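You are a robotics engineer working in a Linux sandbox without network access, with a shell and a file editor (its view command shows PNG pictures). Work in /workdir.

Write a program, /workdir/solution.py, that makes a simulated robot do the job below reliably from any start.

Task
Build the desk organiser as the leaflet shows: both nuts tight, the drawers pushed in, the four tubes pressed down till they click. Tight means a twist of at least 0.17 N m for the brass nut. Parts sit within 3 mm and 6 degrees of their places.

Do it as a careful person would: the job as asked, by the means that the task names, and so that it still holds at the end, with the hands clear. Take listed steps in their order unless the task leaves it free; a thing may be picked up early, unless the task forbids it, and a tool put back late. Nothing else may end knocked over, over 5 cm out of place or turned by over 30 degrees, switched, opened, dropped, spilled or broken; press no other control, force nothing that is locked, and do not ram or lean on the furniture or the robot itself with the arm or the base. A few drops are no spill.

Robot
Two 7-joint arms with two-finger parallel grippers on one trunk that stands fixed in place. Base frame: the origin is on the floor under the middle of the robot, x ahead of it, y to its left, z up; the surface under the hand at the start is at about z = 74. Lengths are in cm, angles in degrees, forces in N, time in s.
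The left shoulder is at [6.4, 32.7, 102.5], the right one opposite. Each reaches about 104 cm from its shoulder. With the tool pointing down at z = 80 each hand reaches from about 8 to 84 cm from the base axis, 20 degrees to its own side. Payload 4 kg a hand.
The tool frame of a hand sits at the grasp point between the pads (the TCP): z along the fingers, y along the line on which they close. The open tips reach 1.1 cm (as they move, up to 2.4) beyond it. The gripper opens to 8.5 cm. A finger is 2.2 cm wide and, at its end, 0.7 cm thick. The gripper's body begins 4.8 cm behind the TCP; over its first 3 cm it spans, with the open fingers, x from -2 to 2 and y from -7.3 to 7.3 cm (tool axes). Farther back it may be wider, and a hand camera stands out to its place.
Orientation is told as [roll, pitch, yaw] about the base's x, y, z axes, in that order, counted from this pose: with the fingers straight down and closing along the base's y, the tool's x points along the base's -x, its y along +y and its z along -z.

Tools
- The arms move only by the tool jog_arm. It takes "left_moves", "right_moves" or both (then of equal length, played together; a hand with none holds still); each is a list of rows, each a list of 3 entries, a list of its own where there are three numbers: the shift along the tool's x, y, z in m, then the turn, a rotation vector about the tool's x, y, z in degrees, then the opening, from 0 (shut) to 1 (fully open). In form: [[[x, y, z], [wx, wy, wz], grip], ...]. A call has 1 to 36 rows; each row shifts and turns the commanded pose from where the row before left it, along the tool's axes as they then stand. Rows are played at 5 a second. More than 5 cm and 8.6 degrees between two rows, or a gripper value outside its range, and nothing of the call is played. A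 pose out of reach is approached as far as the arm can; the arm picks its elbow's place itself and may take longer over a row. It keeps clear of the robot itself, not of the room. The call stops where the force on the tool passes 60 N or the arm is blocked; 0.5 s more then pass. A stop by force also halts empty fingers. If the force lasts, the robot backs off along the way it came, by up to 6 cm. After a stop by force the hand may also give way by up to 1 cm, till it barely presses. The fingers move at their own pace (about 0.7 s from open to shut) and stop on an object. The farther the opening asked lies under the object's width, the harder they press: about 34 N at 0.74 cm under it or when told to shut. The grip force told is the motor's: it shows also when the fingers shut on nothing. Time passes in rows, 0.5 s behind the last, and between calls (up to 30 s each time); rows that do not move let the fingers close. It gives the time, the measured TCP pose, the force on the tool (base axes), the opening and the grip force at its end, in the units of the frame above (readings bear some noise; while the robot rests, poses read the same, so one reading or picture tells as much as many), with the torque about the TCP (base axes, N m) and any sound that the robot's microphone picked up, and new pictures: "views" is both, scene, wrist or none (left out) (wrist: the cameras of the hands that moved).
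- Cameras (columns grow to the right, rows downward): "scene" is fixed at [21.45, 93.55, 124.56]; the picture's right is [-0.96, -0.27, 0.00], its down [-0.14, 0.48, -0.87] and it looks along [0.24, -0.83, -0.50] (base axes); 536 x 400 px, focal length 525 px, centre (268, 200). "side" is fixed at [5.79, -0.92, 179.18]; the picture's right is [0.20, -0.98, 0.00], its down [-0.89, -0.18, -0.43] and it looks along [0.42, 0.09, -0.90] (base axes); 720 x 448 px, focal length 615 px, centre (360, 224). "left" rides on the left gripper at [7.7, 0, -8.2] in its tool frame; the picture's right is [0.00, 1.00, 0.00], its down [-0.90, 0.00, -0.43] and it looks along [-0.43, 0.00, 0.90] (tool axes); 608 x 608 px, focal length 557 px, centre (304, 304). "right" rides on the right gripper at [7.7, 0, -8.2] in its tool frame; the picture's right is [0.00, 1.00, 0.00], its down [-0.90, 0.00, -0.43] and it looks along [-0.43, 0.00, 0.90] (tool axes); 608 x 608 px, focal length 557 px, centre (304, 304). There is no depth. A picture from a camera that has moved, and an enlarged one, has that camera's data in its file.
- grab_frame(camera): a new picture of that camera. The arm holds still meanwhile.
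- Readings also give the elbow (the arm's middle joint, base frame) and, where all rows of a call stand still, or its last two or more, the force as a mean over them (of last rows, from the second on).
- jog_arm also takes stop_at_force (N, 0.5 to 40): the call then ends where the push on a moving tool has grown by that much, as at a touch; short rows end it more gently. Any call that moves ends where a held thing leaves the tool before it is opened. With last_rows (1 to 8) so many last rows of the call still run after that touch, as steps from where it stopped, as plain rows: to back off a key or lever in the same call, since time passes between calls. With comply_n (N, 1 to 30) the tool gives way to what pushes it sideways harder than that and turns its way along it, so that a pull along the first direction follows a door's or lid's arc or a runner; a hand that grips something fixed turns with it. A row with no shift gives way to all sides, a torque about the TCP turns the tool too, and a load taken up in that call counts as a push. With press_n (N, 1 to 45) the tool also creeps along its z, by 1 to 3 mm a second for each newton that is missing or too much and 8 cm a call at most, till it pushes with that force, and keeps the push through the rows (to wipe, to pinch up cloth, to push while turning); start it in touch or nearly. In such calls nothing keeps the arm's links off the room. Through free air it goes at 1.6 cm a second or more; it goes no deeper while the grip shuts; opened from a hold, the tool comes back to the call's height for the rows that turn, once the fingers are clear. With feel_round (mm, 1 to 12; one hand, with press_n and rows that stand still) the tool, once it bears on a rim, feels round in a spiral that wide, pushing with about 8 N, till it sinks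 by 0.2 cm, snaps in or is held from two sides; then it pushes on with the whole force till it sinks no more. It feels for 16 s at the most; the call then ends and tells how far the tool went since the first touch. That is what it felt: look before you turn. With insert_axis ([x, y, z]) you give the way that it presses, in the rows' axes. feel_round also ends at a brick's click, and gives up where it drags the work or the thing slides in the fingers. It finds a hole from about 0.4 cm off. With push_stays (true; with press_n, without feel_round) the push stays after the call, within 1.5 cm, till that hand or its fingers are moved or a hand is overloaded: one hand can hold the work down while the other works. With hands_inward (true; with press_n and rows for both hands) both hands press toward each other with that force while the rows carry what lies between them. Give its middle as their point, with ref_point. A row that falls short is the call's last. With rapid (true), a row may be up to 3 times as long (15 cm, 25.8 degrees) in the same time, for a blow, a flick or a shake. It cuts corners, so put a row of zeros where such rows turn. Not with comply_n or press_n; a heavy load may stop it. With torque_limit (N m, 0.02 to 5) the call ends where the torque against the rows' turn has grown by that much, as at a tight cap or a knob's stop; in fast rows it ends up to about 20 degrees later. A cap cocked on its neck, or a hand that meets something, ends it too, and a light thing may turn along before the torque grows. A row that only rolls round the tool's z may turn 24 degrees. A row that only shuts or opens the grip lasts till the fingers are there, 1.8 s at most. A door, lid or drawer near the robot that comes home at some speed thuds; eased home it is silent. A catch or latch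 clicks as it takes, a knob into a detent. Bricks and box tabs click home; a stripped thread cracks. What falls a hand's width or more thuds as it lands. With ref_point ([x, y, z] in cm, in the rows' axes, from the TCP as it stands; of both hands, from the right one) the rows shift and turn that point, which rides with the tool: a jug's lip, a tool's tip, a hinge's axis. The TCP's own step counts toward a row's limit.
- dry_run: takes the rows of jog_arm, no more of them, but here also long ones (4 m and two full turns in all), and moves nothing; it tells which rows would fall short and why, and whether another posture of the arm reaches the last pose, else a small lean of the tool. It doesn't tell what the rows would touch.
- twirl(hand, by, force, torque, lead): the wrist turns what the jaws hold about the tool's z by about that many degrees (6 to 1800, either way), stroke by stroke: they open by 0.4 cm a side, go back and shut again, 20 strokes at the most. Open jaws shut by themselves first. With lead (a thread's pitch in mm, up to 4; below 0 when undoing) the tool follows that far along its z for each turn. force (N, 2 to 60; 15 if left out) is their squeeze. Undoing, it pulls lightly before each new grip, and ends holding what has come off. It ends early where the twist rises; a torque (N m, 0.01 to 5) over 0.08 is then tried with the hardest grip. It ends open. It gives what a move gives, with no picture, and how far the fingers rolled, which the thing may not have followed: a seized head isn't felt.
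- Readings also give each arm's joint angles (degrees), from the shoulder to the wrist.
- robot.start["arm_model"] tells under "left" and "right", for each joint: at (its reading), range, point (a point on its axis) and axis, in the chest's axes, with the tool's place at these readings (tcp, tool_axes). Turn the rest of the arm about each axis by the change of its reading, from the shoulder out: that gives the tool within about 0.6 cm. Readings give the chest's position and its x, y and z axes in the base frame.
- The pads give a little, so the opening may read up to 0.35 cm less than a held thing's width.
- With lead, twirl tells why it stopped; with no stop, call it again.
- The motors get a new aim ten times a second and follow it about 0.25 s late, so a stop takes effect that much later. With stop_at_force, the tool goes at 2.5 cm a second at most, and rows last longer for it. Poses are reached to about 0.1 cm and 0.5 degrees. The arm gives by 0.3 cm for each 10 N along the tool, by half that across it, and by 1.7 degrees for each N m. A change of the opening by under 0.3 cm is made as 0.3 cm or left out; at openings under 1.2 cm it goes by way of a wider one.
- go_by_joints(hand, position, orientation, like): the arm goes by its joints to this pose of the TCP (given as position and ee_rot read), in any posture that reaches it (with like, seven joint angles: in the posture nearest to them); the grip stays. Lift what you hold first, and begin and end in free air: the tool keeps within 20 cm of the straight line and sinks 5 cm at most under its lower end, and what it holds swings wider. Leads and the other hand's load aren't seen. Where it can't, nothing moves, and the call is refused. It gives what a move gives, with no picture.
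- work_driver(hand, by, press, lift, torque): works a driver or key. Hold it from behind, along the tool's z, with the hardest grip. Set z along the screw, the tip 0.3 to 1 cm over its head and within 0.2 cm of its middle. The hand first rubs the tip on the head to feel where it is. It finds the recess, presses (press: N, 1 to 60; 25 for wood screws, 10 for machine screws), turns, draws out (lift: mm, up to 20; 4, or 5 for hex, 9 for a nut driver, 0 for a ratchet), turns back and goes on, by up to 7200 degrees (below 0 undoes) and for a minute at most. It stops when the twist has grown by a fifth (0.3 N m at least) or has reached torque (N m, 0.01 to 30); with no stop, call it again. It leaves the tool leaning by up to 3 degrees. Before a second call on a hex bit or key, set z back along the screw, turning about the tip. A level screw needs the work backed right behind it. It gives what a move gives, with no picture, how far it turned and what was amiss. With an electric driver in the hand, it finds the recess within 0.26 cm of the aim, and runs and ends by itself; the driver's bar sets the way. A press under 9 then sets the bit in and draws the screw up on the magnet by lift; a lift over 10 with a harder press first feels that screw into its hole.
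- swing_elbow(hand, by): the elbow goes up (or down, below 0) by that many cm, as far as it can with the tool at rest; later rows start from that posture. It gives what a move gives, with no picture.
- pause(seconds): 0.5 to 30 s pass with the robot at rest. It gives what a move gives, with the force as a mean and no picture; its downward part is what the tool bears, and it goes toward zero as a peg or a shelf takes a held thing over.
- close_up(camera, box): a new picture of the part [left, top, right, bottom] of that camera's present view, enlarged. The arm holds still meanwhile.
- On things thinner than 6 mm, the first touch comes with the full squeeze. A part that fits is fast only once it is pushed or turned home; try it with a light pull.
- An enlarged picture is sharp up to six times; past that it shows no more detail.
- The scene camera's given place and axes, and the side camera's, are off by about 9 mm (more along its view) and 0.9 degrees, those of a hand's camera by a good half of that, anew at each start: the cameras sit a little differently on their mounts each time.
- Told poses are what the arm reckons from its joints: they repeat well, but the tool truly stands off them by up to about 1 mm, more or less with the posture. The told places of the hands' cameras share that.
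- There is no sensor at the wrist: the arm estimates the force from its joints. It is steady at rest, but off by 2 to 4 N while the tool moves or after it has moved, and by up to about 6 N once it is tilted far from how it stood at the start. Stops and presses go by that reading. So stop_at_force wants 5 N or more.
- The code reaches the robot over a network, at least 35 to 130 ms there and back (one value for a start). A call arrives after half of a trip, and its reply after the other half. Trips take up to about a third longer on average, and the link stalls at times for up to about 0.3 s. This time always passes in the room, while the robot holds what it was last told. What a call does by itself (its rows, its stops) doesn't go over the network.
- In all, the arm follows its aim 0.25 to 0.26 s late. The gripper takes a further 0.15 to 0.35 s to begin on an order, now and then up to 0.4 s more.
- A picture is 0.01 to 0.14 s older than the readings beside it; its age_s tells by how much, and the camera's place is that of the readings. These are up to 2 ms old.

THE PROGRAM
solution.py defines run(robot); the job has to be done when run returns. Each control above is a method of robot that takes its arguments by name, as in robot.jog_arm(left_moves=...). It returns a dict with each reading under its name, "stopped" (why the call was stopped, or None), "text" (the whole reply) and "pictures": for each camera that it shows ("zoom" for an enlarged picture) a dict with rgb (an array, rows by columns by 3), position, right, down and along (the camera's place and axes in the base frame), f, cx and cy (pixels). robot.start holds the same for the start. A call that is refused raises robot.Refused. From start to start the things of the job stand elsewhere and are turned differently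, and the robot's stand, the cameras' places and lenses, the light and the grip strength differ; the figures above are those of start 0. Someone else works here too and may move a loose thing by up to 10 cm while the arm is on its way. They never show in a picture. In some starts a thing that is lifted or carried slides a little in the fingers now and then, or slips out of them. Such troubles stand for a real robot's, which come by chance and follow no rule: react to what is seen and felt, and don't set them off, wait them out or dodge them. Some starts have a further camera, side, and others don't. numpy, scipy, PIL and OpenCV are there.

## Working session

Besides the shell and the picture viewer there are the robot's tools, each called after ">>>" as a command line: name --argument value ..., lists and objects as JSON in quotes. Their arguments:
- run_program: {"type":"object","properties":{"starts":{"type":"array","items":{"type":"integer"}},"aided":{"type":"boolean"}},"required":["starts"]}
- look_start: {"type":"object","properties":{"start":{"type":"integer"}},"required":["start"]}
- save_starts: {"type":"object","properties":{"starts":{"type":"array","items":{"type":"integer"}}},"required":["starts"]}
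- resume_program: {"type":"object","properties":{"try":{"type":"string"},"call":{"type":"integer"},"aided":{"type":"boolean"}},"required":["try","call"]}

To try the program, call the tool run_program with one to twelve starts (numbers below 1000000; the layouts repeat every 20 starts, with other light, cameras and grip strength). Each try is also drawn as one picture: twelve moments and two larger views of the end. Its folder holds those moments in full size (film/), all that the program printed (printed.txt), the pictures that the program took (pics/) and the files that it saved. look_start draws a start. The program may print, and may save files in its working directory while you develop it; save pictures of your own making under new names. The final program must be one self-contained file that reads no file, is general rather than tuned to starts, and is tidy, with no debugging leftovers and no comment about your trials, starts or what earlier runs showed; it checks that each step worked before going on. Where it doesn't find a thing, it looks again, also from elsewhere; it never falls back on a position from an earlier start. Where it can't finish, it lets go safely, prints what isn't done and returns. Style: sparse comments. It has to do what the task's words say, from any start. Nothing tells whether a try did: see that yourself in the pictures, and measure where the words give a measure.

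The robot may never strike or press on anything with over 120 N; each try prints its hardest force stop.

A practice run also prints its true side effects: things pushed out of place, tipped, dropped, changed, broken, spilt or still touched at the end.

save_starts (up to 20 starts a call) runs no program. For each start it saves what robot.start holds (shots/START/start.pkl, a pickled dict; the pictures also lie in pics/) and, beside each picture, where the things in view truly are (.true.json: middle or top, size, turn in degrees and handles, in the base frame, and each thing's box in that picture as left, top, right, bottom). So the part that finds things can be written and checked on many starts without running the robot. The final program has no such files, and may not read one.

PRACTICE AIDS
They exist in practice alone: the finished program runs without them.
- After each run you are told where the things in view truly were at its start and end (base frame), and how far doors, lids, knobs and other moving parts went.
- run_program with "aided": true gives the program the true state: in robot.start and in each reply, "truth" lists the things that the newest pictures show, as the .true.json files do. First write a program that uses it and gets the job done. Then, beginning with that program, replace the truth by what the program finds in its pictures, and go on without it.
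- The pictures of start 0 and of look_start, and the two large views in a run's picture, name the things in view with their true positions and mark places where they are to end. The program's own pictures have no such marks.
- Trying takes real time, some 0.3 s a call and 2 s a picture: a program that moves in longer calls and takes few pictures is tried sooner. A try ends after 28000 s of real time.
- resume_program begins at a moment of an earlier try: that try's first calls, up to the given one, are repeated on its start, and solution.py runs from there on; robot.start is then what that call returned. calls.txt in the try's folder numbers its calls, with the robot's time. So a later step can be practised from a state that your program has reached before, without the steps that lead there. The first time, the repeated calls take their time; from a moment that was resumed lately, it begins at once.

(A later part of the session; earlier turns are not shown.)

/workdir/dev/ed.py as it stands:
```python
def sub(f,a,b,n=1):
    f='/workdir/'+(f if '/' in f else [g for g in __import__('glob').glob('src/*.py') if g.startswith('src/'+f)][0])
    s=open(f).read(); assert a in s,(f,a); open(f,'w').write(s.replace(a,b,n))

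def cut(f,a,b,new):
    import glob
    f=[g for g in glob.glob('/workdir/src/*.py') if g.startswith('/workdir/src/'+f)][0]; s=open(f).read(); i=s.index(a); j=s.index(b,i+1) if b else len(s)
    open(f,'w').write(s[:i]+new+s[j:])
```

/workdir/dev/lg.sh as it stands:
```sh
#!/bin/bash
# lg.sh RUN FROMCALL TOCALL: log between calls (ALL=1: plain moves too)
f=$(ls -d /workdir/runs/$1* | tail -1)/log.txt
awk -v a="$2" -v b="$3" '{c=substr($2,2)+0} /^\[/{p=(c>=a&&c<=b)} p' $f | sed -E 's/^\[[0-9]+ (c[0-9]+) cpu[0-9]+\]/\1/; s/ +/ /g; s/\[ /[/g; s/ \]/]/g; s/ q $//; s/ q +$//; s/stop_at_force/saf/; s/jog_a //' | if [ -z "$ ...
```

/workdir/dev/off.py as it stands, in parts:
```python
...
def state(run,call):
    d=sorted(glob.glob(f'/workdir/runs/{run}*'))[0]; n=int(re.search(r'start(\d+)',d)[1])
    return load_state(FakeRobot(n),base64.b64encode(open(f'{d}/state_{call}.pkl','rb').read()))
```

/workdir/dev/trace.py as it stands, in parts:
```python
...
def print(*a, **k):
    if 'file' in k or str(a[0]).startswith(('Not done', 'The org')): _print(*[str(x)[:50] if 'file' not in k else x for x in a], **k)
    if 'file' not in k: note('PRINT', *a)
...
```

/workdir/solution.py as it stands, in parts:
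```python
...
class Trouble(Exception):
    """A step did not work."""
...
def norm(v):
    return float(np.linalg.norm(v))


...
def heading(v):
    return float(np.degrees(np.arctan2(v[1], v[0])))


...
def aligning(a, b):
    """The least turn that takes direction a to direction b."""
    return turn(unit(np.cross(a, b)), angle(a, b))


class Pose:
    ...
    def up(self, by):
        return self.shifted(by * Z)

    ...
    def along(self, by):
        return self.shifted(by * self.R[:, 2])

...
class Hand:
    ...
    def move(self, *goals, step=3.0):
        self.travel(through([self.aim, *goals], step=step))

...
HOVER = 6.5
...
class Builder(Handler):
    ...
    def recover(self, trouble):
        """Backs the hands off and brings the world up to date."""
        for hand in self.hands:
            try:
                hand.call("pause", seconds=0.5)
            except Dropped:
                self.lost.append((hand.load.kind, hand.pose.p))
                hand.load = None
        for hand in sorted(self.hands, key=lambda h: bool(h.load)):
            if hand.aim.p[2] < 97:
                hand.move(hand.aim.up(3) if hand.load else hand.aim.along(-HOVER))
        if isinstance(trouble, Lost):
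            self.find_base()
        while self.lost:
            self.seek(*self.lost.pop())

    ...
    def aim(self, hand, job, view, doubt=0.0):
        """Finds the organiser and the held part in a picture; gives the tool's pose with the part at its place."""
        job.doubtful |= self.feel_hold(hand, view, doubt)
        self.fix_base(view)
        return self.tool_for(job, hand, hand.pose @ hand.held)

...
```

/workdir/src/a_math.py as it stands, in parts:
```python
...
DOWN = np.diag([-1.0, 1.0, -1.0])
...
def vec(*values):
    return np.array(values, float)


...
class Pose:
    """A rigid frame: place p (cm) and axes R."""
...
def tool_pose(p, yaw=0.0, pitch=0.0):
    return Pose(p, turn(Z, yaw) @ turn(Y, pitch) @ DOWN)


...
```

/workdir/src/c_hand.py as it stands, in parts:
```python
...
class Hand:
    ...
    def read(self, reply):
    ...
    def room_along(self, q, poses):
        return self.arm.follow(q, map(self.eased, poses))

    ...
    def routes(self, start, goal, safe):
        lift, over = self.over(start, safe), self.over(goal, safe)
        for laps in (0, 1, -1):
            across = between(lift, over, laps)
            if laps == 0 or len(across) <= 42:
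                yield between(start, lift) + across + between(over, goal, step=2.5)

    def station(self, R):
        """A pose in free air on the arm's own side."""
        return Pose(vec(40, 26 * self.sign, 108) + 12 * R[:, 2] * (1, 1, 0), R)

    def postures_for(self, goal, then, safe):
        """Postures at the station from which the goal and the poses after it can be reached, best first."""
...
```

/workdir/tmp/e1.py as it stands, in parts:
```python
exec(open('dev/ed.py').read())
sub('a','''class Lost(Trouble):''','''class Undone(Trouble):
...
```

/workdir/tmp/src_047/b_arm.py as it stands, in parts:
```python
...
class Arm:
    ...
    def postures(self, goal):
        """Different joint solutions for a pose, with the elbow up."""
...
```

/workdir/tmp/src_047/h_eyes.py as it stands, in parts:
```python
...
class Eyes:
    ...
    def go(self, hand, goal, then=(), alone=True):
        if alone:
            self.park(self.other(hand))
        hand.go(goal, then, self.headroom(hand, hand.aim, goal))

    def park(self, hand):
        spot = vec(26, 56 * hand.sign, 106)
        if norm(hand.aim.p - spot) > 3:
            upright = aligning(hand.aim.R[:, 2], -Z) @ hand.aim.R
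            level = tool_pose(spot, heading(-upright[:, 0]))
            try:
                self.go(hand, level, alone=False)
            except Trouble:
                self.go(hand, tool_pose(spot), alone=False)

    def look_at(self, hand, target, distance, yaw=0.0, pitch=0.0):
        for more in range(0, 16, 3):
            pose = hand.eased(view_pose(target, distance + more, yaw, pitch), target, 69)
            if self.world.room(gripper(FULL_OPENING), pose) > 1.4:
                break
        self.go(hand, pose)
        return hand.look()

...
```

```bash
cd /workdir; cat src/b_arm.py; sed -n 1,125p src/g_grasps.py
```

```text
ELBOW_FLOOR, WRIST = 100.0, 31.0


class Arm:
    """Kinematics of one arm, from the model that the robot gives."""

    def __init__(self, model, chest):
        self.zero = np.array(model["at"], float)
        self.low, self.high = np.array(model["range"], float).T
        self.points = chest @ np.array(model["point"], float)
        self.axes = unit(np.array(model["axis"], float) @ chest.R.T)
        self.tool = chest @ Pose(model["tcp"], Rotation.from_matrix(np.array(model["tool_axes"]).T).as_matrix())
        self.shoulder = self.points[1]

    def stretch(self, tool):
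        """From the shoulder to the wrist."""
        return tool.along(-WRIST).p - self.shoulder

    def forward(self, q):
        R, t = np.eye(3), np.zeros(3)
        points, axes = np.empty((7, 3)), np.empty((7, 3))
        for i, (point, axis, d) in enumerate(zip(self.points, self.axes, q - self.zero)):
            points[i], axes[i] = R @ point + t, R @ axis
            R = R @ turn(axis, d)
            t = points[i] - R @ point
        return Pose(R @ self.tool.p + t, R @ self.tool.R), points, axes

    def margin(self, q):
        room = np.minimum(q - self.low, self.high - q)
        return float(min(room.min(), room[3] if q[3] > 70 else room[3] - 14))

    def solve(self, q, goal, rounds=8, relax=2.0):
        """Joint angles near q that reach the goal, drifting off the limits; None if there are none."""
        q = np.array(q, float)
        for k in range(rounds):
            pose, points, axes = self.forward(q)
            error = np.r_[(goal.p - pose.p) / 30, cv2.Rodrigues(goal.R @ pose.R.T)[0].ravel()]
            size = norm(error)
            if size < 2e-3 and k:
                return q
            J = np.vstack([np.cross(axes, pose.p - points).T / 30, axes.T])
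            push = (np.exp((self.low - q) / 15) - np.exp((q - self.high) / 15)) * 4
            push[1] -= np.sign(q[1]) * np.clip((abs(q[1]) - 55) / 60, 0, 1)
            push = np.radians(np.clip(push, -1, 1) * relax) * (k < rounds - 4 and (k == 0 or size > 0.02))
            free = np.ones(7)
            for _ in range(3):
                A = J * free
                inverse = A.T @ np.linalg.inv(A @ A.T + 1e-4 * np.eye(6))
                dq = np.degrees(push * free + inverse @ (error * min(1, 0.5 / (size + 1e-9)) - A @ push))
                stuck = ((q <= self.low) & (dq < 0)) | ((q >= self.high) & (dq > 0))
                if not stuck.any():
                    break
                free[stuck] = 0
            q = np.clip(q + dq * min(1, 30 / (abs(dq).max() + 1e-9)), self.low, self.high)
        return None

    def follow(self, q, poses):
        """The least room to a joint limit along the poses; negative if they can't be followed."""
        room = 90.0
        for pose in poses:
            nxt = self.solve(q, pose)
            if nxt is None or abs(nxt - q).max() > 35 or self.forward(nxt)[1][3][2] < ELBOW_FLOOR:
                return -1.0
            q = nxt
            room = min(room, self.margin(q))
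        return room

    def postures(self, goal):
        """Different joint solutions for a pose, with the elbow up."""
        bearing = np.sign(self.axes[0][2]) * heading(self.stretch(goal))
        found = []
        for swing, flip, wrist, roll in itertools.product((0, -55, 55), (1, -1), (1, -1), (-90, 90)):
            q = vec(bearing - swing * 0.6, 35, swing, 85, -swing * 0.4, 75, roll)
            if flip < 0:
                q[:3] = q[0] + 180, -q[1], q[2] + 180
            if wrist < 0:
                q[4:6] = q[4] + 180, -q[5]
            q = self.solve(np.clip(wrap(q), self.low + 3, self.high - 3), goal, rounds=30, relax=4.0)
            if q is not None and all(abs(q - other).max() > 20 for other in found):
                found.append(q)
        return [q for q in found if self.forward(q)[1][3][2] > ELBOW_FLOOR + 8]


class Grasp:
    """A way to hold a part: the tips end depth beyond the point, and the pads' middle lies aside of it."""

    def __init__(self, point, closing, approach, depth, width, spare, cost=0.0, fine=True, aside=0.0):
        R = np.array([np.cross(closing, approach), closing, approach]).T
        self.point = np.array(point, float)
        self.tool = Pose(self.point + R @ vec(aside, 0, depth - tip_reach(width)), R)
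        self.width, self.opening, self.cost, self.fine = width, min(width + spare, FULL_OPENING), cost, fine


def leaning(point, closing, approach, leans, depth, width, spare, cost=0.0, fine=True, aside=0.0):
    """Grasps that lean about the closing line, each with the camera on either side."""
    return [Grasp(point, way * closing, turn(closing, lean) @ approach, depth, width, spare, cost, fine, way * aside)
            for lean in leans for way in (1, -1)]


def by_edges(point, closing, width, aside=0.0):
    """Grasps on a plate that lies flat."""
    return [g for face in (Y, -Y) for depth, spare, cost in ((0.24, 1.4, 1), (0.05, 0.8, 5))
            for g in leaning(point, closing, face, (0, 20, -20), depth, width, spare, cost, False, aside)]


def by_tab(x, length):
    return [g for face in (1, -1) for depth, cost in ((0.24, 6), (0.08, 9)) for lean, aside in ((0, 0.9), (15, 0.95), (-15, 1.0))
            for g in leaning((x, 0, -0.35), face * X, face * Y, (lean,), depth, length, 1.0, cost, False, -aside)]


@functools.lru_cache(maxsize=None)
def grasps(kind):
    few, many = (0, 15, -15, 30, -30), (0, 15, -15, 30, -30, 42, -42)
    if kind == "wall":
        found = (leaning((0, 0, 2.4), Y, -Z, many, 0.8, 0.6, 1.8) + leaning((3.2, 0, 2.4), Y, -Z, (20, 35, 50), 0.6, 0.6, 1.8, 2)
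                 + by_edges((0, 0, 2.1), Z, 4.2) + by_edges((-2.8, 0, 2.1), Z, 5.8) + by_tab(2.8, 2.0))
    elif kind == "cheek":
        found = (leaning((0, 0, 2.2), Y, -Z, many, 0.7, 0.6, 1.0) + leaning((0, 0, 3.4), Y, -Z, few, 0.3, 0.6, 1.0, 3)
                 + leaning((1.0, 0, 3.0), Y, -Z, (20, 35, 50), 0.7, 0.6, 1.0, 1.5)
                 + leaning((1.3, 0, 3.6), Y, -Z, (8, 18, 30), 0.3, 0.6, 1.0, 6)
                 + leaning((0.8, 0, 0.3), Y, -Z, (130, 150), 0.4, 0.6, 1.0, 3, False)
                 + by_edges((0, 0, 1.3), X, 4.2) + by_tab(0, 2.4))
    elif kind == "divider":
        found = (leaning((0, 0, 5.4), Y, -Z, many, 0.7, 0.6, 1.8) + leaning((2.8, 0, 5.4), Y, -Z, (20, 35, 50), 0.6, 0.6, 1.8, 2)
                 + leaning((3.0, 0, 1.0), Y, -Z, (130, 150), 0.6, 0.6, 1.8, 3, False)
                 + by_edges((-3.2, 0, 3.75), Z, 7.5, 0.5) + by_tab(0, 5.0))
    elif kind == "deck":
        found = leaning((0, 0, 5.6), Y, -Z, many, 0.7, 0.6, 2.4)
        found += [g for side in (1, -1) for g in leaning((-3.8 * side, 0, 0.45), Z, side * X, (0,), 0.7, 0.9, 1.4, 2, False)]
    elif kind == "drawer":
        found = [g for lean in (-45, -90) for g in leaning(KNOB + 0.5 * X, Y, X, (lean,), 0.35, 1.38, 1.6, 2, False, -0.55)]
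        for side in (1, -1):
            found += (leaning((-2.4, 4.33 * side, 2.5), Y, -Z, (0, -15), 0.7, 0.4, 1.6)
                      + leaning((-4.29, 2.3 * side, 2.5), X, -Z, (0,), 0.7, 0.44, 1.6, 0.5)
                      + leaning((4.28, 0.5 * side, 3.0), X, -Z, (-45 * side,), 0.5, 0.4, 1.6, 1, False)
                      + leaning((0, 4.33 * side, 3.0), Y, -Z, (-45,), 0.5, 0.4, 1.6, 1, False)
                      + leaning((0, 4.33 * side, 1.96), Z, -side * Y, (0,), 0.8, 3.87, 1.6, 2, False)
                      + leaning((-4.29, 2.6 * side, 1.96), Z, X, (0,), 0.8, 3.87, 1.6, 2, False))
    elif kind == "reel":
        found = (leaning((0, 0, 0), X, -Z, (0, 12, -12), 0.7, 4.8, 1.4) + leaning((0, 0, 1.6), Y, -Z, (0,), 0.25, 1.9, 1.2, 2)
                 + leaning((0, 0, 0), X, -Z, (30, 45, 60), 0.4, 4.8, 1.4, 1, False))
    elif kind == "nut":
        found = ([g for depth, cost in ((0.4, 3), (0.68, 0)) for lean in (0, 1.5, 3.5)
                  for g in leaning((0, 0, 0.9), Y, -Z, (lean,), depth, 2.45, 1.3, cost + 0.5 * lean)]
                 + leaning((0, 0, 0.9), Y, -Z, (15,), 0.3, 2.45, 1.3, 3, False)
                 + leaning((0, 0, 0.9), Y, -Z, (42, 50), 0.2, 2.45, 1.3, 0, False, 0.25)
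                 + leaning((0, 0, 0.9), Y, -Z, (90,), 0.4, 2.45, 0.9, 2, False)
                 + leaning((0, 0, 0.9), Y, -Z, (120, 125), 0.15, 2.45, 1.3, 0, False, -0.76))
    else:
        length = TUBE_LENGTHS[kind]
        found = (leaning((0, 0, length - 1.8), Y, -Z, (0, 15, 28), 0.9, 2.95, 1.0)
                 + leaning((0, 0, 1.3), Y, -Z, (90, 105), 0.9, 2.95, 1.6, 0, False)
                 + leaning((0, 0, 1.3), Y, -Z, (90,), 0.35, 2.95, 0.8, 1, False)
                 + [g for z, cost in ((1.3, 1.5), (length / 2, 4), (length - 1.3, 4))
                    for g in leaning((0, 0, z), turn(Z, 7.5) @ Y, -Z, (90,), 0.28, 2.95, 0.7, cost, False)]
                 + leaning((0, 0, length / 2 - 0.4), Z, -X, (0,), 0.6, length + 0.8, 1.4, 4, False))
    return [g for g in found if room_between(gripper(g.opening), g.tool, SHAPES[kind], Pose()) > 0.1]


def pinches(kind):
    """The lines along which the fingers can close on a part: point, direction and width."""
    more = {"wall": [((4.4, 0, 2.1), Z, 4.2), ((4.3, 0, 3.5), Y, 0.6), ((0, 0, 3.5), Y, 0.6)],
            "cheek": [((0, 0, 1.8), Z, 5.2), ((1.4, 0, 0.7), Y, 0.6)],
            "divider": [((4, 0, z), Y, 0.6) for z in (0.8, 3, 5.4)] + [((x, 0, z), Y, 0.6) for x in (0, 2.8) for z in (0.8, 6.7)],
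            "deck": [((x, y, 0.45), Z, 0.9) for x in (-4.6, 4.6) for y in (-5, 0, 5)] + [((0, 0, 7), Y, 0.6)],
            "nut": [((0, 0, 0.7), Z, 1.4)], "reel": [((0, 0, 0), Y, 3.9)]}.get(kind, [])
    lines = [(g.point, g.tool.R[:, 1], g.width) for g in grasps(kind)] + more
    return sorted({(tuple(point), tuple(abs(closing).round()), width) for point, closing, width in lines})


@functools.lru_cache(maxsize=None)
def likenesses(kind):
    """The turns that leave a part as it is."""
    half = Pose(R=turn(Z, 180))
    if kind in ROUND:
        spins = [Pose(R=turn(ROUND[kind], a)) for a in range(0, 360, 15)]
        return spins + [half @ s for s in spins] if kind == "reel" else spins
    if kind == "wall":
        over = Pose(WALL_HEIGHT * Z, turn(Y, 180))
        return [Pose(), half, over, half @ over]
    return [Pose(), half] if kind in ("cheek", "divider") else [Pose()]


def nearest_likeness(kind, pose, near):
    return min((pose @ like for like in likenesses(kind)), key=lambda p: p.gap(near)[1])


def squared_up(kind, pose):
    """The same pose of a round part, spun so that a level grasp is among its likenesses."""
    if kind not in ROUND:
        return pose
    axis, level = pose.R @ ROUND[kind], np.cross(Z, pose.R @ ROUND[kind])
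    if norm(level) < 0.15:
        return pose
    mine = pose.R @ (X if kind == "reel" else Y)
    return Pose(pose.p, turn(axis, np.degrees(np.arctan2(np.cross(mine, level) @ axis, mine @ level))) @ pose.R)


class Stance:
    """A hand at a part that lies, or is to lie, at a pose."""

    def __init__(self, hand, grasp, pose, cost):
        self.hand, self.grasp, self.pose, self.cost = hand, grasp, pose, cost
        self.tool = pose @ grasp.tool
        self.hover = hand.eased(self.tool.along(-HOVER))
```

```bash
cd /workdir; cat dev/off.py | head -60; ls runs/054_start1045 | grep state | tail -5; ls runs/054_start1047 | grep state | tail -5
```

```text
# offline: B=state('015_start104',174) gives a Builder on a fake robot
exec(open('/workdir/dev/rr.py').read())
import base64,re
class FakeRobot:
    class Refused(Exception): pass
    def __init__(s,n): s.start=pickle.load(open(f'/workdir/shots/{n%20}/start.pkl','rb'))
_t=open('/workdir/dev/trace.py').read()
exec(_t[_t.index('def load_state'):_t.index("wrapm(Builder, 'install'")])
exec(_t[_t.index('def S(s)'):_t.index("wrapm(Builder, 'pick'")])
def P(p): return f"{p.p} y{p.yaw:.1f} t{p.tilt:.1f}"
def state(run,call):
    d=sorted(glob.glob(f'/workdir/runs/{run}*'))[0]; n=int(re.search(r'start(\d+)',d)[1])
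    return load_state(FakeRobot(n),base64.b64encode(open(f'{d}/state_{call}.pkl','rb').read()))
state_741.pkl
state_79.pkl
state_824.pkl
state_846.pkl
state_952.pkl
state_59.pkl
state_604.pkl
state_622.pkl
state_651.pkl
state_81.pkl
```

```bash
cd /workdir; cat > tmp/t1.py <<'E'
exec(open('dev/off.py').read())
B=state('054_start1045',1600)
h=B.left
h.q=np.array([25,5,21,97,166,-79,93.]); h.aim=h.pose=Pose(vec(39.75,23.35,108.04), Rotation.from_euler('xyz',[-0.2,-11.9,-93.5],degrees=True).as_matrix()@DOWN)
print(h.arm.low,h.arm.high)
for yaw in (-93,0,-45,-135,45,90,180):
    g=tool_pose(vec(26,56,106),yaw)
    print(yaw,[round(h.room_along(h.q,r),1) for r in h.routes(h.aim,g,100)],[(round(r),np.round(q)) for r,q in h.postures_for(g,[],100)][:3])
E
python3 tmp/t1.py; ALL=1 W=260 dev/lg.sh 054_start1045 1644 1647; grep -n "dry_run" dev/trace.py | head
```

```text
[-175. -126. -175.    2. -175. -117. -175.] [175. 126. 175. 145. 175. 117. 175.]
-93 [-1.0] [(37, array([ -18.,    7.,  -34.,   94.,    4.,   80., -103.])), (37, array([ 13.,   5.,   1.,  95.,  -0.,  80., -98.])), (37, array([ 42.,   5.,  34.,  96.,  -3.,  80., -95.]))]
0 [-1.0, -1.0] [(0, array([ -32.,   60., -124.,   93.,   53.,  117.,  100.]))]
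-45 [-1.0, -1.0] [(30, array([  21.,    5.,   10.,   95.,   -1.,   80., -145.])), (34, array([  53.,    5.,   47.,   96.,   -4.,   80., -141.])), (26, array([ -10.,    6.,  -24.,   94.,    3.,   80., -149.]))]
-135 [-1.0, 0.0] [(37, array([-28.,   9., -45.,  94.,   6.,  80., -63.])), (37, array([  5.,   5.,  -7.,  95.,   1.,  80., -57.])), (37, array([ 35.,   5.,  26.,  96.,  -2.,  80., -54.]))]
45 [0.0, -1.0] [(2, array([ 35.,   5.,  27.,  96.,  -2.,  80., 126.])), (0, array([ -39.,   51., -115.,   93.,   47.,  107.,   65.]))]
90 [-1.0, 0.0] [(36, array([-18.,   7., -33.,  94.,   4.,  80.,  74.])), (36, array([13.,  5.,  2., 95., -0., 80., 79.])), (37, array([43.,  5., 35., 96., -3., 80., 82.]))]
180 [-1.0, 0.0] [(36, array([-37.,  11., -58.,  93.,   9.,  81., -22.])), (37, array([ -3.,   6., -16.,  94.,   2.,  80., -13.])), (37, array([28.,  5., 19., 95., -2., 80., -9.]))]
c1644 l 1 [67.02 -3.55 91.4] [-0.2 -12. -93.5] F [-1.9 -1.9 2.4] w 4.79 28.5
c1645 l 17 [39.75 23.35 108.05] [-0.2 -11.9 -93.5] F [1.3 -3. 0.2] w 4.79 28.9 q [25 5 21 97 166 -79 93] 
c1646 REFUSED go_by_joints it found no way there; nothing moved
c1647 REFUSED go_by_joints it found no way there; nothing moved
26:            elif name == 'dry_run':
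```

```bash
cd /workdir; cat >> tmp/t1.py <<'E'
print()
for r,q in h.postures_for(tool_pose(vec(26,56,106),-93),[],100): print(round(r),np.round(q))
for q in h.arm.postures(h.station(tool_pose(vec(26,56,106),-93).R)): print(np.round(q))
E
python3 tmp/t1.py | tail -22; grep -h -c "REFUSED go_by" runs/05[0-4]_*/log.txt | tr '\n' ' '; grep -h -B1 " go_by " runs/05[24]_*/log.txt | grep -o "q \[.*\]" | awk '{gsub(/[\[\]]/,""); s=($7>0)?"+":"-"; printf "%s", s; if (NR%2==0) printf " "}' | tr ' ' '\n' | sort | uniq -c
```

```text
-93 [-1.0] [(37, array([ -18.,    7.,  -34.,   94.,    4.,   80., -103.])), (37, array([ 13.,   5.,   1.,  95.,  -0.,  80., -98.])), (37, array([ 42.,   5.,  34.,  96.,  -3.,  80., -95.]))]
0 [-1.0, -1.0] [(0, array([ -32.,   60., -124.,   93.,   53.,  117.,  100.]))]
-45 [-1.0, -1.0] [(30, array([  21.,    5.,   10.,   95.,   -1.,   80., -145.])), (34, array([  53.,    5.,   47.,   96.,   -4.,   80., -141.])), (26, array([ -10.,    6.,  -24.,   94.,    3.,   80., -149.]))]
-135 [-1.0, 0.0] [(37, array([-28.,   9., -45.,  94.,   6.,  80., -63.])), (37, array([  5.,   5.,  -7.,  95.,   1.,  80., -57.])), (37, array([ 35.,   5.,  26.,  96.,  -2.,  80., -54.]))]
45 [0.0, -1.0] [(2, array([ 35.,   5.,  27.,  96.,  -2.,  80., 126.])), (0, array([ -39.,   51., -115.,   93.,   47.,  107.,   65.]))]
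90 [-1.0, 0.0] [(36, array([-18.,   7., -33.,  94.,   4.,  80.,  74.])), (36, array([13.,  5.,  2., 95., -0., 80., 79.])), (37, array([43.,  5., 35., 96., -3., 80., 82.]))]
180 [-1.0, 0.0] [(36, array([-37.,  11., -58.,  93.,   9.,  81., -22.])), (37, array([ -3.,   6., -16.,  94.,   2.,  80., -13.])), (37, array([28.,  5., 19., 95., -2., 80., -9.]))]

37 [ -18.    7.  -34.   94.    4.   80. -103.]
37 [ 13.   5.   1.  95.  -0.  80. -98.]
37 [ 42.   5.  34.  96.  -3.  80. -95.]
8 [-155.   -6. -160.   94.   -2.   80.  -92.]
1 [ -44.   42. -106.   93. -140.  -98.   33.]
[ 13.   5.   1.  95.  -0.  80. -98.]
[ -23.    8.  -40.   94. -175.  -80.   76.]
[-155.   -6. -160.   94.   -2.   80.  -92.]
[ -18.    7.  -34.   94.    4.   80. -103.]
[ -44.   42. -106.   93. -140.  -98.   33.]
[ -40.   12.  -63.   93. -169.  -81.   69.]
[ 42.   5.  34.  96.  -3.  80. -95.]
[ 76.  34. 107.  96. -32.  94. -55.]
[ 79.  13.  83.  96. 167. -82.  99.]
0 0 1 20 3 0 0 68 0 1 0 2     181 ++
     29 +-
      1 -
     30 -+
     15 --
```

```bash
cd /workdir; cat > tmp/e.py <<'E'
exec(open('dev/ed.py').read())
cut('h', "    def park(self, hand):", "    def look_at(", '''    def park(self, hand):
        spot = vec(26, 56 * hand.sign, 106)
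        upright = aligning(hand.aim.R[:, 2], -Z) @ hand.aim.R
        for yaw in (heading(-upright[:, 0]), 0, 90, -90, 180):
            if norm(hand.aim.p - spot) > 3:
                with contextlib.suppress(Trouble):
                    self.go(hand, tool_pose(spot, yaw), alone=False)
        if norm(hand.aim.p - spot) > 3:
            raise Trouble(f"the {hand.side} hand cannot be taken aside")

''')
sub('j', '''                hand.move(hand.aim.up(3) if hand.load else hand.aim.along(-HOVER))
''', '''                try:
                    hand.move(hand.aim.up(3) if hand.load else hand.aim.along(-HOVER))
                except Trouble:
                    hand.move(hand.aim.up(HOVER))
''')
E
python3 tmp/e.py; sed -n '/def park/,/def look_at/p' src/h_eyes.py; cat dev/make.sh; dev/make.sh final; python3 -c "import ast;ast.parse(open('solution.py').read())"; wc -l solution.py; grep -n -i -E "note\(|harness|trace|pickle|open\(" solution.py | head; diff tmp/final_050.py solution.py | grep -c '^[<>]'
```

```text
    def park(self, hand):
        spot = vec(26, 56 * hand.sign, 106)
        upright = aligning(hand.aim.R[:, 2], -Z) @ hand.aim.R
        for yaw in (heading(-upright[:, 0]), 0, 90, -90, 180):
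            if norm(hand.aim.p - spot) > 3:
                with contextlib.suppress(Trouble):
                    self.go(hand, tool_pose(spot, yaw), alone=False)
        if norm(hand.aim.p - spot) > 3:
            raise Trouble(f"the {hand.side} hand cannot be taken aside")

    def look_at(self, hand, target, distance, yaw=0.0, pitch=0.0):
#!/bin/bash
# make.sh [final | extra dev files]
cd /workdir
if [ "$1" = final ]; then cat src/*.py > solution.py; else cat src/*.py dev/trace.py "$@" > solution.py; fi
python -m py_compile solution.py
2579 solution.py
106
```

>>> run_program --starts '[220,221,222,223,224,225,226,227,228,229]'

```text
start 220: the program ran to its end; ended at 1379 s after 577 calls; force stops 0; side effects: none; picture: runs/055_start220/film.png
truly, at the start (base frame, cm): organiser floor middle [55.7, 11.0, 77.6], turned -90.0 degrees; handled deck middle [40.0, 11.0, 77.9], turned -90.0 degrees; side wall middle [58.4, 46.7, 77.4], turned -95.0 degrees; side wall middle [58.0, 42.3, 77.4], turned -95.0 degrees; side wall middle [57.5, 37.8, 77.4], turned -95.0 degrees; little drawer middle [43.4, -11.0, 77.2], turned -88.0 degrees; little drawer middle [37.8, -25.2, 77.2], turned -9.0 degrees; forked cheek middle [46.9, 47.8, 77.1], turned -95.0 degrees; forked cheek middle [46.5, 43.4, 77.1], turned -95.0 degrees; tape reel middle [44.7, 34.5, 76.9], turned -95.0 degrees; note divider middle [56.9, 31.3, 78.6], turned -95.0 degrees; brass nut middle [40.9, 50.7, 76.0], turned -67.0 degrees; brass nut middle [39.2, 38.5, 76.0], turned -10.0 degrees; pencil tube middle [58.4, -19.3, 79.4], turned 92.0 degrees; pencil tube middle [58.0, -8.1, 79.4], turned 92.0 degrees; pencil tube middle [53.6, -33.9, 75.5], turned 149.0 degrees
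truly, at the end (base frame, cm): organiser floor middle [55.7, 11.2, 77.6], turned -90.0 degrees; handled deck middle [56.6, 11.3, 83.4], turned -89.0 degrees; side wall middle [56.5, 21.2, 77.4], turned -89.0 degrees; side wall middle [56.6, 11.2, 77.4], turned -89.0 degrees; side wall middle [56.7, 1.3, 77.4], turned -89.0 degrees; little drawer middle [55.4, 16.1, 77.2], turned -90.0 degrees; little drawer middle [55.5, 6.2, 77.2], turned -90.0 degrees; forked cheek middle [56.6, 5.7, 82.2], turned -90.0 degrees; forked cheek middle [56.6, 8.4, 82.2], turned -90.0 degrees; tape reel middle [56.6, 7.0, 83.5], turned 90.0 degrees; note divider middle [56.7, 3.0, 83.7], turned -90.0 degrees; brass nut middle [58.7, -0.6, 81.1], turned -52.0 degrees; brass nut middle [58.5, 23.2, 81.1], turned 178.0 degrees; pencil tube middle [59.2, 19.0, 84.5], turned 92.0 degrees; pencil tube middle [59.3, 14.3, 84.5], turned 123.0 degrees; pencil tube middle [53.8, 18.9, 83.0], turned 30.0 degrees
reel: the right hand does not reach [ 40.   1. 102.]
The organiser is built.

start 221: the program ran to its end; ended at 1331 s after 539 calls; force stops 0; side effects: none; picture: runs/055_start221/film.png
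truly, at the start (base frame, cm): organiser floor middle [59.6, -0.5, 77.6], turned -92.0 degrees; handled deck middle [45.0, 1.0, 77.9], turned -90.0 degrees; side wall middle [61.2, 37.8, 77.4], turned -89.0 degrees; side wall middle [61.3, 33.3, 77.4], turned -89.0 degrees; side wall middle [61.4, 28.8, 77.4], turned -89.0 degrees; little drawer middle [46.0, -23.0, 77.2], turned -112.0 degrees; little drawer middle [54.2, -37.5, 77.2], turned -71.0 degrees; forked cheek middle [49.7, 37.6, 77.1], turned -89.0 degrees; forked cheek middle [49.8, 33.1, 77.1], turned -89.0 degrees; tape reel middle [49.0, 24.1, 76.9], turned -89.0 degrees; note divider middle [61.6, 22.3, 78.6], turned -89.0 degrees; brass nut middle [43.6, 40.1, 76.0], turned 16.0 degrees; brass nut middle [45.7, 29.5, 76.0], turned 168.0 degrees; pencil tube middle [65.2, -31.2, 79.4], turned 92.0 degrees; pencil tube middle [64.8, -20.0, 79.4], turned 92.0 degrees; pencil tube middle [65.0, -25.6, 77.9], turned 92.0 degrees
truly, at the end (base frame, cm): organiser floor middle [59.6, -0.6, 77.6], turned -92.0 degrees; handled deck middle [60.5, -0.6, 83.4], turned -92.0 degrees; side wall middle [60.8, 9.4, 77.4], turned -92.0 degrees; side wall middle [60.5, -0.6, 77.4], turned -92.0 degrees; side wall middle [60.1, -10.6, 77.4], turned -92.0 degrees; little drawer middle [59.5, 4.5, 77.2], turned -92.0 degrees; little drawer middle [59.1, -5.5, 77.2], turned -92.0 degrees; forked cheek middle [60.3, -6.2, 82.2], turned -92.0 degrees; forked cheek middle [60.4, -3.4, 82.2], turned -92.0 degrees; tape reel middle [60.4, -4.8, 83.5], turned -92.0 degrees; note divider middle [60.2, -8.8, 83.7], turned -92.0 degrees; brass nut middle [62.0, -12.6, 81.1], turned 57.0 degrees; brass nut middle [62.9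, 11.2, 81.1], turned -6.0 degrees; pencil tube middle [63.5, 7.0, 84.5], turned 135.0 degrees; pencil tube middle [63.3, 2.3, 84.5], turned 120.0 degrees; pencil tube middle [58.1, 7.2, 83.0], turned 90.0 degrees
left drawer: the drawer is not where it was
The organiser is built.

start 222: the program ran to its end; ended at 1333 s after 553 calls; force stops 0; side effects: none; picture: runs/055_start222/film.png
truly, at the start (base frame, cm): organiser floor middle [65.7, 1.0, 77.6], turned -90.0 degrees; handled deck middle [50.0, 1.0, 77.9], turned -90.0 degrees; side wall middle [66.3, 37.2, 77.4], turned -87.0 degrees; side wall middle [66.6, 32.7, 77.4], turned -87.0 degrees; side wall middle [66.8, 28.2, 77.4], turned -87.0 degrees; little drawer middle [55.2, -22.9, 77.2], turned -86.0 degrees; little drawer middle [52.4, -38.3, 77.2], turned 106.0 degrees; forked cheek middle [54.9, 36.7, 77.1], turned -87.0 degrees; forked cheek middle [55.1, 32.2, 77.1], turned -87.0 degrees; tape reel middle [54.5, 23.1, 76.9], turned -87.0 degrees; note divider middle [67.1, 21.7, 78.6], turned -87.0 degrees; brass nut middle [48.8, 37.0, 76.0], turned 84.0 degrees; brass nut middle [47.7, 29.3, 76.0], turned 93.0 degrees; pencil tube middle [70.4, -30.8, 79.4], turned 94.0 degrees; pencil tube middle [69.7, -19.6, 79.4], turned 94.0 degrees; pencil tube middle [70.1, -25.2, 77.9], turned 94.0 degrees
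truly, at the end (base frame, cm): organiser floor middle [65.7, 1.1, 77.6], turned -90.0 degrees; handled deck middle [66.5, 1.1, 83.4], turned -90.0 degrees; side wall middle [66.6, 11.1, 77.4], turned -90.0 degrees; side wall middle [66.5, 1.1, 77.4], turned -90.0 degrees; side wall middle [66.5, -8.9, 77.4], turned -90.0 degrees; little drawer middle [65.4, 6.2, 77.2], turned -90.0 degrees; little drawer middle [65.3, -3.9, 77.2], turned -90.0 degrees; forked cheek middle [66.5, -4.5, 82.2], turned -90.0 degrees; forked cheek middle [66.5, -1.7, 82.2], turned -90.0 degrees; tape reel middle [66.5, -3.1, 83.5], turned -90.0 degrees; note divider middle [66.5, -7.1, 83.7], turned -90.0 degrees; brass nut middle [68.5, -10.8, 81.1], turned 130.0 degrees; brass nut middle [68.6, 13.0, 81.1], turned 53.0 degrees; pencil tube middle [69.3, 8.8, 84.5], turned 139.0 degrees; pencil tube middle [69.3, 4.1, 84.5], turned 124.0 degrees; pencil tube middle [63.9, 8.8, 83.0], turned 64.0 degrees
The organiser is built.

start 223: the program ran to its end; ended at 1386 s after 566 calls; force stops 0; side effects: none; picture: runs/055_start223/film.png
truly, at the start (base frame, cm): organiser floor middle [60.6, 1.0, 77.6], turned -90.0 degrees; handled deck middle [45.0, 1.0, 77.9], turned -90.0 degrees; side wall middle [61.9, 36.8, 77.4], turned -97.0 degrees; side wall middle [61.3, 32.4, 77.4], turned -97.0 degrees; side wall middle [60.8, 27.9, 77.4], turned -97.0 degrees; little drawer middle [42.2, -23.7, 77.2], turned -116.0 degrees; little drawer middle [54.3, -37.3, 77.2], turned -37.0 degrees; forked cheek middle [50.5, 38.2, 77.1], turned -97.0 degrees; forked cheek middle [49.9, 33.8, 77.1], turned -97.0 degrees; tape reel middle [47.8, 24.9, 76.9],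 turned -97.0 degrees; note divider middle [60.0, 21.4, 78.6], turned -97.0 degrees; brass nut middle [44.7, 34.6, 76.0], turned -154.0 degrees; brass nut middle [43.0, 29.9, 76.0], turned -109.0 degrees; pencil tube middle [75.9, -29.6, 75.5], turned 96.0 degrees; pencil tube middle [62.3, -19.4, 79.4], turned 97.0 degrees; pencil tube middle [63.0, -24.9, 77.9], turned 97.0 degrees
truly, at the end (base frame, cm): organiser floor middle [60.8, 0.8, 77.6], turned -90.0 degrees; handled deck middle [61.6, 0.8, 83.4], turned -90.0 degrees; side wall middle [61.5, 10.8, 77.4], turned -90.0 degrees; side wall middle [61.6, 0.8, 77.4], turned -90.0 degrees; side wall middle [61.7, -9.2, 77.4], turned -90.0 degrees; little drawer middle [60.4, 5.9, 77.2], turned -90.0 degrees; little drawer middle [60.5, -4.2, 77.2], turned -90.0 degrees; forked cheek middle [61.6, -4.9, 82.2], turned -90.0 degrees; forked cheek middle [61.7, -2.0, 82.2], turned -90.0 degrees; tape reel middle [61.7, -3.5, 83.5], turned -90.0 degrees; note divider middle [61.7, -7.4, 83.7], turned -90.0 degrees; brass nut middle [63.7, -11.1, 81.1], turned 69.0 degrees; brass nut middle [63.5, 12.7, 81.1], turned -152.0 degrees; pencil tube middle [64.3, 8.5, 84.5], turned 36.0 degrees; pencil tube middle [64.3, 3.8, 84.5], turned 127.0 degrees; pencil tube middle [58.9, 8.5, 83.0], turned 97.0 degrees
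The organiser is built.

start 224: the program ran to its end; ended at 1265 s after 543 calls; force stops 0; side effects: none; picture: runs/055_start224/film.png
truly, at the start (base frame, cm): organiser floor middle [55.3, 12.4, 77.6], turned -94.0 degrees; handled deck middle [40.0, 11.0, 77.9], turned -90.0 degrees; side wall middle [57.8, 48.3, 77.4], turned -89.0 degrees; side wall middle [57.9, 43.8, 77.4], turned -89.0 degrees; side wall middle [58.0, 39.3, 77.4], turned -89.0 degrees; little drawer middle [44.3, -11.4, 77.2], turned -90.0 degrees; little drawer middle [46.1, -30.1, 77.1], turned 26.0 degrees; forked cheek middle [46.3, 48.0, 77.1], turned -89.0 degrees; forked cheek middle [46.4, 43.5, 77.1], turned -89.0 degrees; tape reel middle [45.6, 34.5, 76.9], turned -89.0 degrees; note divider middle [58.1, 32.8, 78.6], turned -89.0 degrees; brass nut middle [40.2, 48.1, 76.0], turned 108.0 degrees; brass nut middle [39.0, 40.9, 76.0], turned 91.0 degrees; pencil tube middle [59.0, -20.3, 79.4], turned 90.0 degrees; pencil tube middle [59.0, -9.1, 79.4], turned 90.0 degrees; pencil tube middle [59.0, -14.7, 77.9], turned 90.0 degrees
truly, at the end (base frame, cm): organiser floor middle [55.7, 12.7, 77.6], turned -94.0 degrees; handled deck middle [56.6, 12.6, 83.4], turned -93.0 degrees; side wall middle [57.2, 22.6, 77.4], turned -93.0 degrees; side wall middle [56.6, 12.6, 77.4], turned -93.0 degrees; side wall middle [56.0, 2.6, 77.4], turned -94.0 degrees; little drawer middle [55.7, 17.7, 77.2], turned -94.0 degrees; little drawer middle [55.1, 7.6, 77.2], turned -94.0 degrees; forked cheek middle [56.3, 7.0, 82.2], turned -93.0 degrees; forked cheek middle [56.5, 9.8, 82.2], turned -93.0 degrees; tape reel middle [56.4, 8.4, 83.5],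 turned -93.0 degrees; note divider middle [56.1, 4.4, 83.7], turned -93.0 degrees; brass nut middle [57.8, 0.6, 81.1], turned 153.0 degrees; brass nut middle [59.3, 24.4, 81.1], turned 17.0 degrees; pencil tube middle [59.7, 20.2, 84.5], turned 86.0 degrees; pencil tube middle [59.5, 15.5, 84.5], turned 117.0 degrees; pencil tube middle [54.4, 20.5, 83.0], turned 101.0 degrees
The organiser is built.

start 225: the program ran to its end; ended at 1339 s after 564 calls; force stops 0; side effects: none; picture: runs/055_start225/film.png
truly, at the start (base frame, cm): organiser floor middle [64.8, 0.8, 77.6], turned -88.0 degrees; handled deck middle [49.3, 0.9, 77.9], turned -95.0 degrees; side wall middle [66.5, 37.2, 77.4], turned -93.0 degrees; side wall middle [66.3, 32.7, 77.4], turned -93.0 degrees; side wall middle [66.1, 28.2, 77.4], turned -93.0 degrees; little drawer middle [54.3, -21.4, 77.2], turned -90.0 degrees; little drawer middle [54.3, -33.6, 77.2], turned -90.0 degrees; forked cheek middle [55.1, 37.8, 77.1], turned -93.0 degrees; forked cheek middle [54.8, 33.3, 77.1], turned -93.0 degrees; tape reel middle [53.4, 24.3, 76.9], turned -93.0 degrees; note divider middle [65.8, 21.8, 78.6], turned -93.0 degrees; brass nut middle [47.5, 37.1, 76.0], turned 87.0 degrees; brass nut middle [48.2, 41.0, 76.0], turned -13.0 degrees; pencil tube middle [69.0, -30.3, 79.4], turned 90.0 degrees; pencil tube middle [69.0, -19.1, 79.4], turned 90.0 degrees; pencil tube middle [54.0, -43.4, 75.5], turned 177.0 degrees
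truly, at the end (base frame, cm): organiser floor middle [64.8, 0.8, 77.6], turned -88.0 degrees; handled deck middle [65.7, 0.9, 83.4], turned -88.0 degrees; side wall middle [65.3, 10.8, 77.4], turned -88.0 degrees; side wall middle [65.6, 0.9, 77.4], turned -88.0 degrees; side wall middle [66.0, -9.1, 77.4], turned -88.0 degrees; little drawer middle [64.3, 5.9, 77.2], turned -88.0 degrees; little drawer middle [64.6, -4.2, 77.2], turned -88.0 degrees; forked cheek middle [65.9, -4.7, 82.2], turned -88.0 degrees; forked cheek middle [65.8, -1.9, 82.2], turned -88.0 degrees; tape reel middle [65.8, -3.3, 83.5], turned -88.0 degrees; note divider middle [65.9, -7.3, 83.7], turned -88.0 degrees; brass nut middle [67.3, 12.8, 81.1], turned 12.0 degrees; brass nut middle [68.0, -11.0, 81.1], turned 38.0 degrees; pencil tube middle [68.1, 8.7, 84.5], turned 137.0 degrees; pencil tube middle [68.3, 4.0, 84.5], turned 122.0 degrees; pencil tube middle [62.7, 8.5, 83.0], turned 33.0 degrees
The organiser is built.

start 226: the program ran to its end; ended at 1756 s after 776 calls; force stops 0; side effects: none; picture: runs/055_start226/film.png
truly, at the start (base frame, cm): organiser floor middle [51.4, -8.5, 77.6], turned -97.0 degrees; handled deck middle [34.9, -7.5, 77.9], turned -90.0 degrees; side wall middle [51.5, 28.0, 77.4], turned -90.0 degrees; side wall middle [51.5, 23.5, 77.4], turned -90.0 degrees; side wall middle [51.5, 19.0, 77.4], turned -90.0 degrees; little drawer middle [42.2, -31.8, 77.2], turned 100.0 degrees; little drawer middle [37.2, -47.6, 77.2], turned 19.0 degrees; forked cheek middle [40.0, 28.0, 77.1], turned -90.0 degrees; forked cheek middle [40.0, 23.5, 77.1], turned -90.0 degrees; tape reel middle [39.0, 14.5, 76.9], turned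 -90.0 degrees; note divider middle [51.5, 12.5, 78.6], turned -90.0 degrees; brass nut middle [35.1, 30.1, 76.0], turned 9.0 degrees; brass nut middle [50.4, 32.2, 75.3], turned -179.0 degrees; pencil tube middle [54.0, -40.3, 79.4], turned 90.0 degrees; pencil tube middle [54.0, -29.1, 79.4], turned 90.0 degrees; pencil tube middle [52.7, -52.8, 75.5], turned 89.0 degrees
truly, at the end (base frame, cm): organiser floor middle [51.4, -8.4, 77.6], turned -97.0 degrees; handled deck middle [52.3, -8.5, 83.4], turned -97.0 degrees; side wall middle [53.5, 1.4, 77.4], turned -97.0 degrees; side wall middle [52.3, -8.5, 77.4], turned -97.0 degrees; side wall middle [51.1, -18.4, 77.4], turned -97.0 degrees; little drawer middle [51.8, -3.4, 77.2], turned -97.0 degrees; little drawer middle [50.5, -13.4, 77.2], turned -97.0 degrees; forked cheek middle [51.7, -14.0, 82.2], turned -97.0 degrees; forked cheek middle [52.0, -11.2, 82.2], turned -97.0 degrees; tape reel middle [51.8, -12.7, 83.5], turned -97.0 degrees; note divider middle [51.3, -16.6, 83.7], turned -97.0 degrees; brass nut middle [55.7, 3.1, 81.1], turned -31.0 degrees; brass nut middle [52.8, -20.5, 81.1], turned -76.0 degrees; pencil tube middle [56.0, -1.2, 84.5], turned 158.0 degrees; pencil tube middle [55.4, -5.8, 84.5], turned 113.0 degrees; pencil tube middle [50.6, -0.5, 83.0], turned 118.0 degrees
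left wall: the wall slipped out of the fingers
right drawer: the drawer slipped out of the fingers
pink tube: the pink slipped out of the fingers
The organiser is built.

start 227: the program ran to its end; ended at 1513 s after 617 calls; force stops 0; side effects: none; picture: runs/055_start227/film.png
truly, at the start (base frame, cm): organiser floor middle [59.9, -2.4, 77.6], turned -90.0 degrees; handled deck middle [45.8, -2.6, 77.9], turned -93.0 degrees; side wall middle [64.3, 32.8, 77.4], turned -90.0 degrees; side wall middle [64.3, 28.3, 77.4], turned -90.0 degrees; side wall middle [64.3, 23.8, 77.4], turned -90.0 degrees; little drawer middle [49.3, -26.4, 77.2], turned -90.0 degrees; little drawer middle [47.1, -39.8, 77.2], turned -15.0 degrees; forked cheek middle [52.8, 32.8, 77.1], turned -90.0 degrees; forked cheek middle [52.8, 28.3, 77.1], turned -90.0 degrees; tape reel middle [51.8, 19.3, 76.9], turned -90.0 degrees; note divider middle [64.3, 17.3, 78.6], turned -90.0 degrees; brass nut middle [54.1, 23.9, 76.0], turned 84.0 degrees; brass nut middle [45.1, 27.9, 76.0], turned -170.0 degrees; pencil tube middle [79.3, -37.7, 75.5], turned -74.0 degrees; pencil tube middle [64.0, -24.1, 79.4], turned 90.0 degrees; pencil tube middle [53.2, -49.6, 75.5], turned -19.0 degrees
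truly, at the end (base frame, cm): organiser floor middle [60.1, -2.4, 77.6], turned -90.0 degrees; handled deck middle [61.0, -2.4, 83.4], turned -90.0 degrees; side wall middle [61.0, 7.6, 77.4], turned -90.0 degrees; side wall middle [61.0, -2.4, 77.4], turned -90.0 degrees; side wall middle [60.9, -12.4, 77.4], turned -90.0 degrees; little drawer middle [59.8, 2.5, 77.2], turned -90.0 degrees; little drawer middle [59.8, -7.4, 77.2], turned -90.0 degrees; forked cheek middle [61.0, -8.0, 82.2], turned -90.0 degrees; forked cheek middle [61.0, -5.2, 82.2], turned -90.0 degrees; tape reel middle [61.0, -6.6, 83.5], turned -90.0 degrees; note divider middle [60.9, -10.6, 83.7], turned -90.0 degrees; brass nut middle [63.0, 9.5, 81.1], turned -69.0 degrees; brass nut middle [62.9, -14.3, 81.1], turned -146.0 degrees; pencil tube middle [63.7, 5.3, 84.5], turned 118.0 degrees; pencil tube middle [63.7, 0.6, 84.5], turned 120.0 degrees; pencil tube middle [58.3, 5.3, 83.0], turned 135.0 degrees
The organiser is built.

start 228: the program ran to its end; ended at 1672 s after 675 calls; force stops 0; side effects: none; picture: runs/055_start228/film.png
truly, at the start (base frame, cm): organiser floor middle [66.4, 12.4, 77.6], turned -89.0 degrees; handled deck middle [50.0, 11.0, 77.9], turned -90.0 degrees; side wall middle [69.1, 47.6, 77.4], turned -90.0 degrees; side wall middle [69.1, 43.1, 77.4], turned -90.0 degrees; side wall middle [69.1, 38.6, 77.4], turned -90.0 degrees; little drawer middle [54.6, -10.8, 77.2], turned -94.0 degrees; little drawer middle [51.0, -26.2, 77.2], turned -115.0 degrees; forked cheek middle [57.6, 47.6, 77.1], turned -90.0 degrees; forked cheek middle [57.6, 43.1, 77.1], turned -90.0 degrees; tape reel middle [56.6, 34.1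, 76.9], turned -90.0 degrees; note divider middle [69.1, 32.1, 78.6], turned -90.0 degrees; brass nut middle [59.5, 39.0, 76.0], turned -140.0 degrees; brass nut middle [52.0, 42.0, 76.0], turned 60.0 degrees; pencil tube middle [68.7, -20.6, 79.4], turned 86.0 degrees; pencil tube middle [69.4, -9.5, 79.4], turned 86.0 degrees; pencil tube middle [69.0, -15.1, 77.9], turned 86.0 degrees
truly, at the end (base frame, cm): organiser floor middle [66.5, 12.4, 77.6], turned -89.0 degrees; handled deck middle [67.4, 12.4, 83.4], turned -89.0 degrees; side wall middle [67.1, 22.4, 77.4], turned -89.0 degrees; side wall middle [67.3, 12.4, 77.4], turned -89.0 degrees; side wall middle [67.6, 2.4, 77.4], turned -89.0 degrees; little drawer middle [66.1, 17.5, 77.2], turned -89.0 degrees; little drawer middle [66.3, 7.5, 77.2], turned -89.0 degrees; forked cheek middle [67.5, 6.8, 82.2], turned -89.0 degrees; forked cheek middle [67.4, 9.6, 82.2], turned -89.0 degrees; tape reel middle [67.4, 8.2, 83.5], turned -89.0 degrees; note divider middle [67.5, 4.2, 83.7], turned -88.0 degrees; brass nut middle [69.0, 24.4, 81.1], turned -157.0 degrees; brass nut middle [69.6, 0.6, 81.1], turned 113.0 degrees; pencil tube middle [69.9, 20.2, 84.5], turned 72.0 degrees; pencil tube middle [70.0, 15.5, 84.5], turned 57.0 degrees; pencil tube middle [64.5, 20.1, 83.0], turned 59.0 degrees
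green tube: the fingers met something on their way to the green
The organiser is built.

start 229: the program ran to its end; ended at 1713 s after 695 calls; force stops 0; side effects: none; picture: runs/055_start229/film.png
truly, at the start (base frame, cm): organiser floor middle [45.7, 1.0, 77.6], turned -90.0 degrees; handled deck middle [31.5, 1.0, 77.9], turned -89.0 degrees; side wall middle [47.0, 37.3, 77.4], turned -89.0 degrees; side wall middle [47.1, 32.8, 77.4], turned -89.0 degrees; side wall middle [47.2, 28.3, 77.4], turned -89.0 degrees; little drawer middle [35.1, -20.9, 77.2], turned -89.0 degrees; little drawer middle [39.7, -33.2, 77.2], turned 85.0 degrees; forked cheek middle [35.5, 37.1, 77.1], turned -89.0 degrees; forked cheek middle [35.6, 32.6, 77.1], turned -89.0 degrees; tape reel middle [34.8, 23.5, 76.9], turned -89.0 degrees; note divider middle [47.4, 21.9, 78.6], turned -89.0 degrees; brass nut middle [32.7, 28.2, 76.0], turned 103.0 degrees; brass nut middle [28.7, 34.7, 76.0], turned -115.0 degrees; pencil tube middle [50.0, -29.5, 79.4], turned 91.0 degrees; pencil tube middle [49.8, -18.3, 79.4], turned 91.0 degrees; pencil tube middle [34.3, -43.6, 75.5], turned 126.0 degrees
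truly, at the end (base frame, cm): organiser floor middle [45.7, 1.1, 77.6], turned -90.0 degrees; handled deck middle [46.6, 1.1, 83.4], turned -90.0 degrees; side wall middle [46.6, 11.1, 77.4], turned -90.0 degrees; side wall middle [46.6, 1.1, 77.4], turned -90.0 degrees; side wall middle [46.6, -8.9, 77.4], turned -90.0 degrees; little drawer middle [45.4, 6.2, 77.2], turned -90.0 degrees; little drawer middle [45.4, -3.8, 77.2], turned -90.0 degrees; forked cheek middle [46.6, -4.5, 82.2], turned -89.0 degrees; forked cheek middle [46.6, -1.7, 82.2], turned -90.0 degrees; tape reel middle [46.6, -3.0, 83.5], turned -90.0 degrees; note divider middle [46.6, -7.1, 83.7], turned -90.0 degrees; brass nut middle [48.6, 13.0, 81.1], turned 103.0 degrees; brass nut middle [48.6, -10.8, 81.1], turned -74.0 degrees; pencil tube middle [49.3, 8.8, 84.5], turned 61.0 degrees; pencil tube middle [49.3, 4.1, 84.5], turned 122.0 degrees; pencil tube middle [43.9, 8.8, 83.0], turned 30.0 degrees
reel: the reel has turned in the fingers
reel: the reel has turned in the fingers
reel: the reel slipped out of the fingers
The organiser is built.
```

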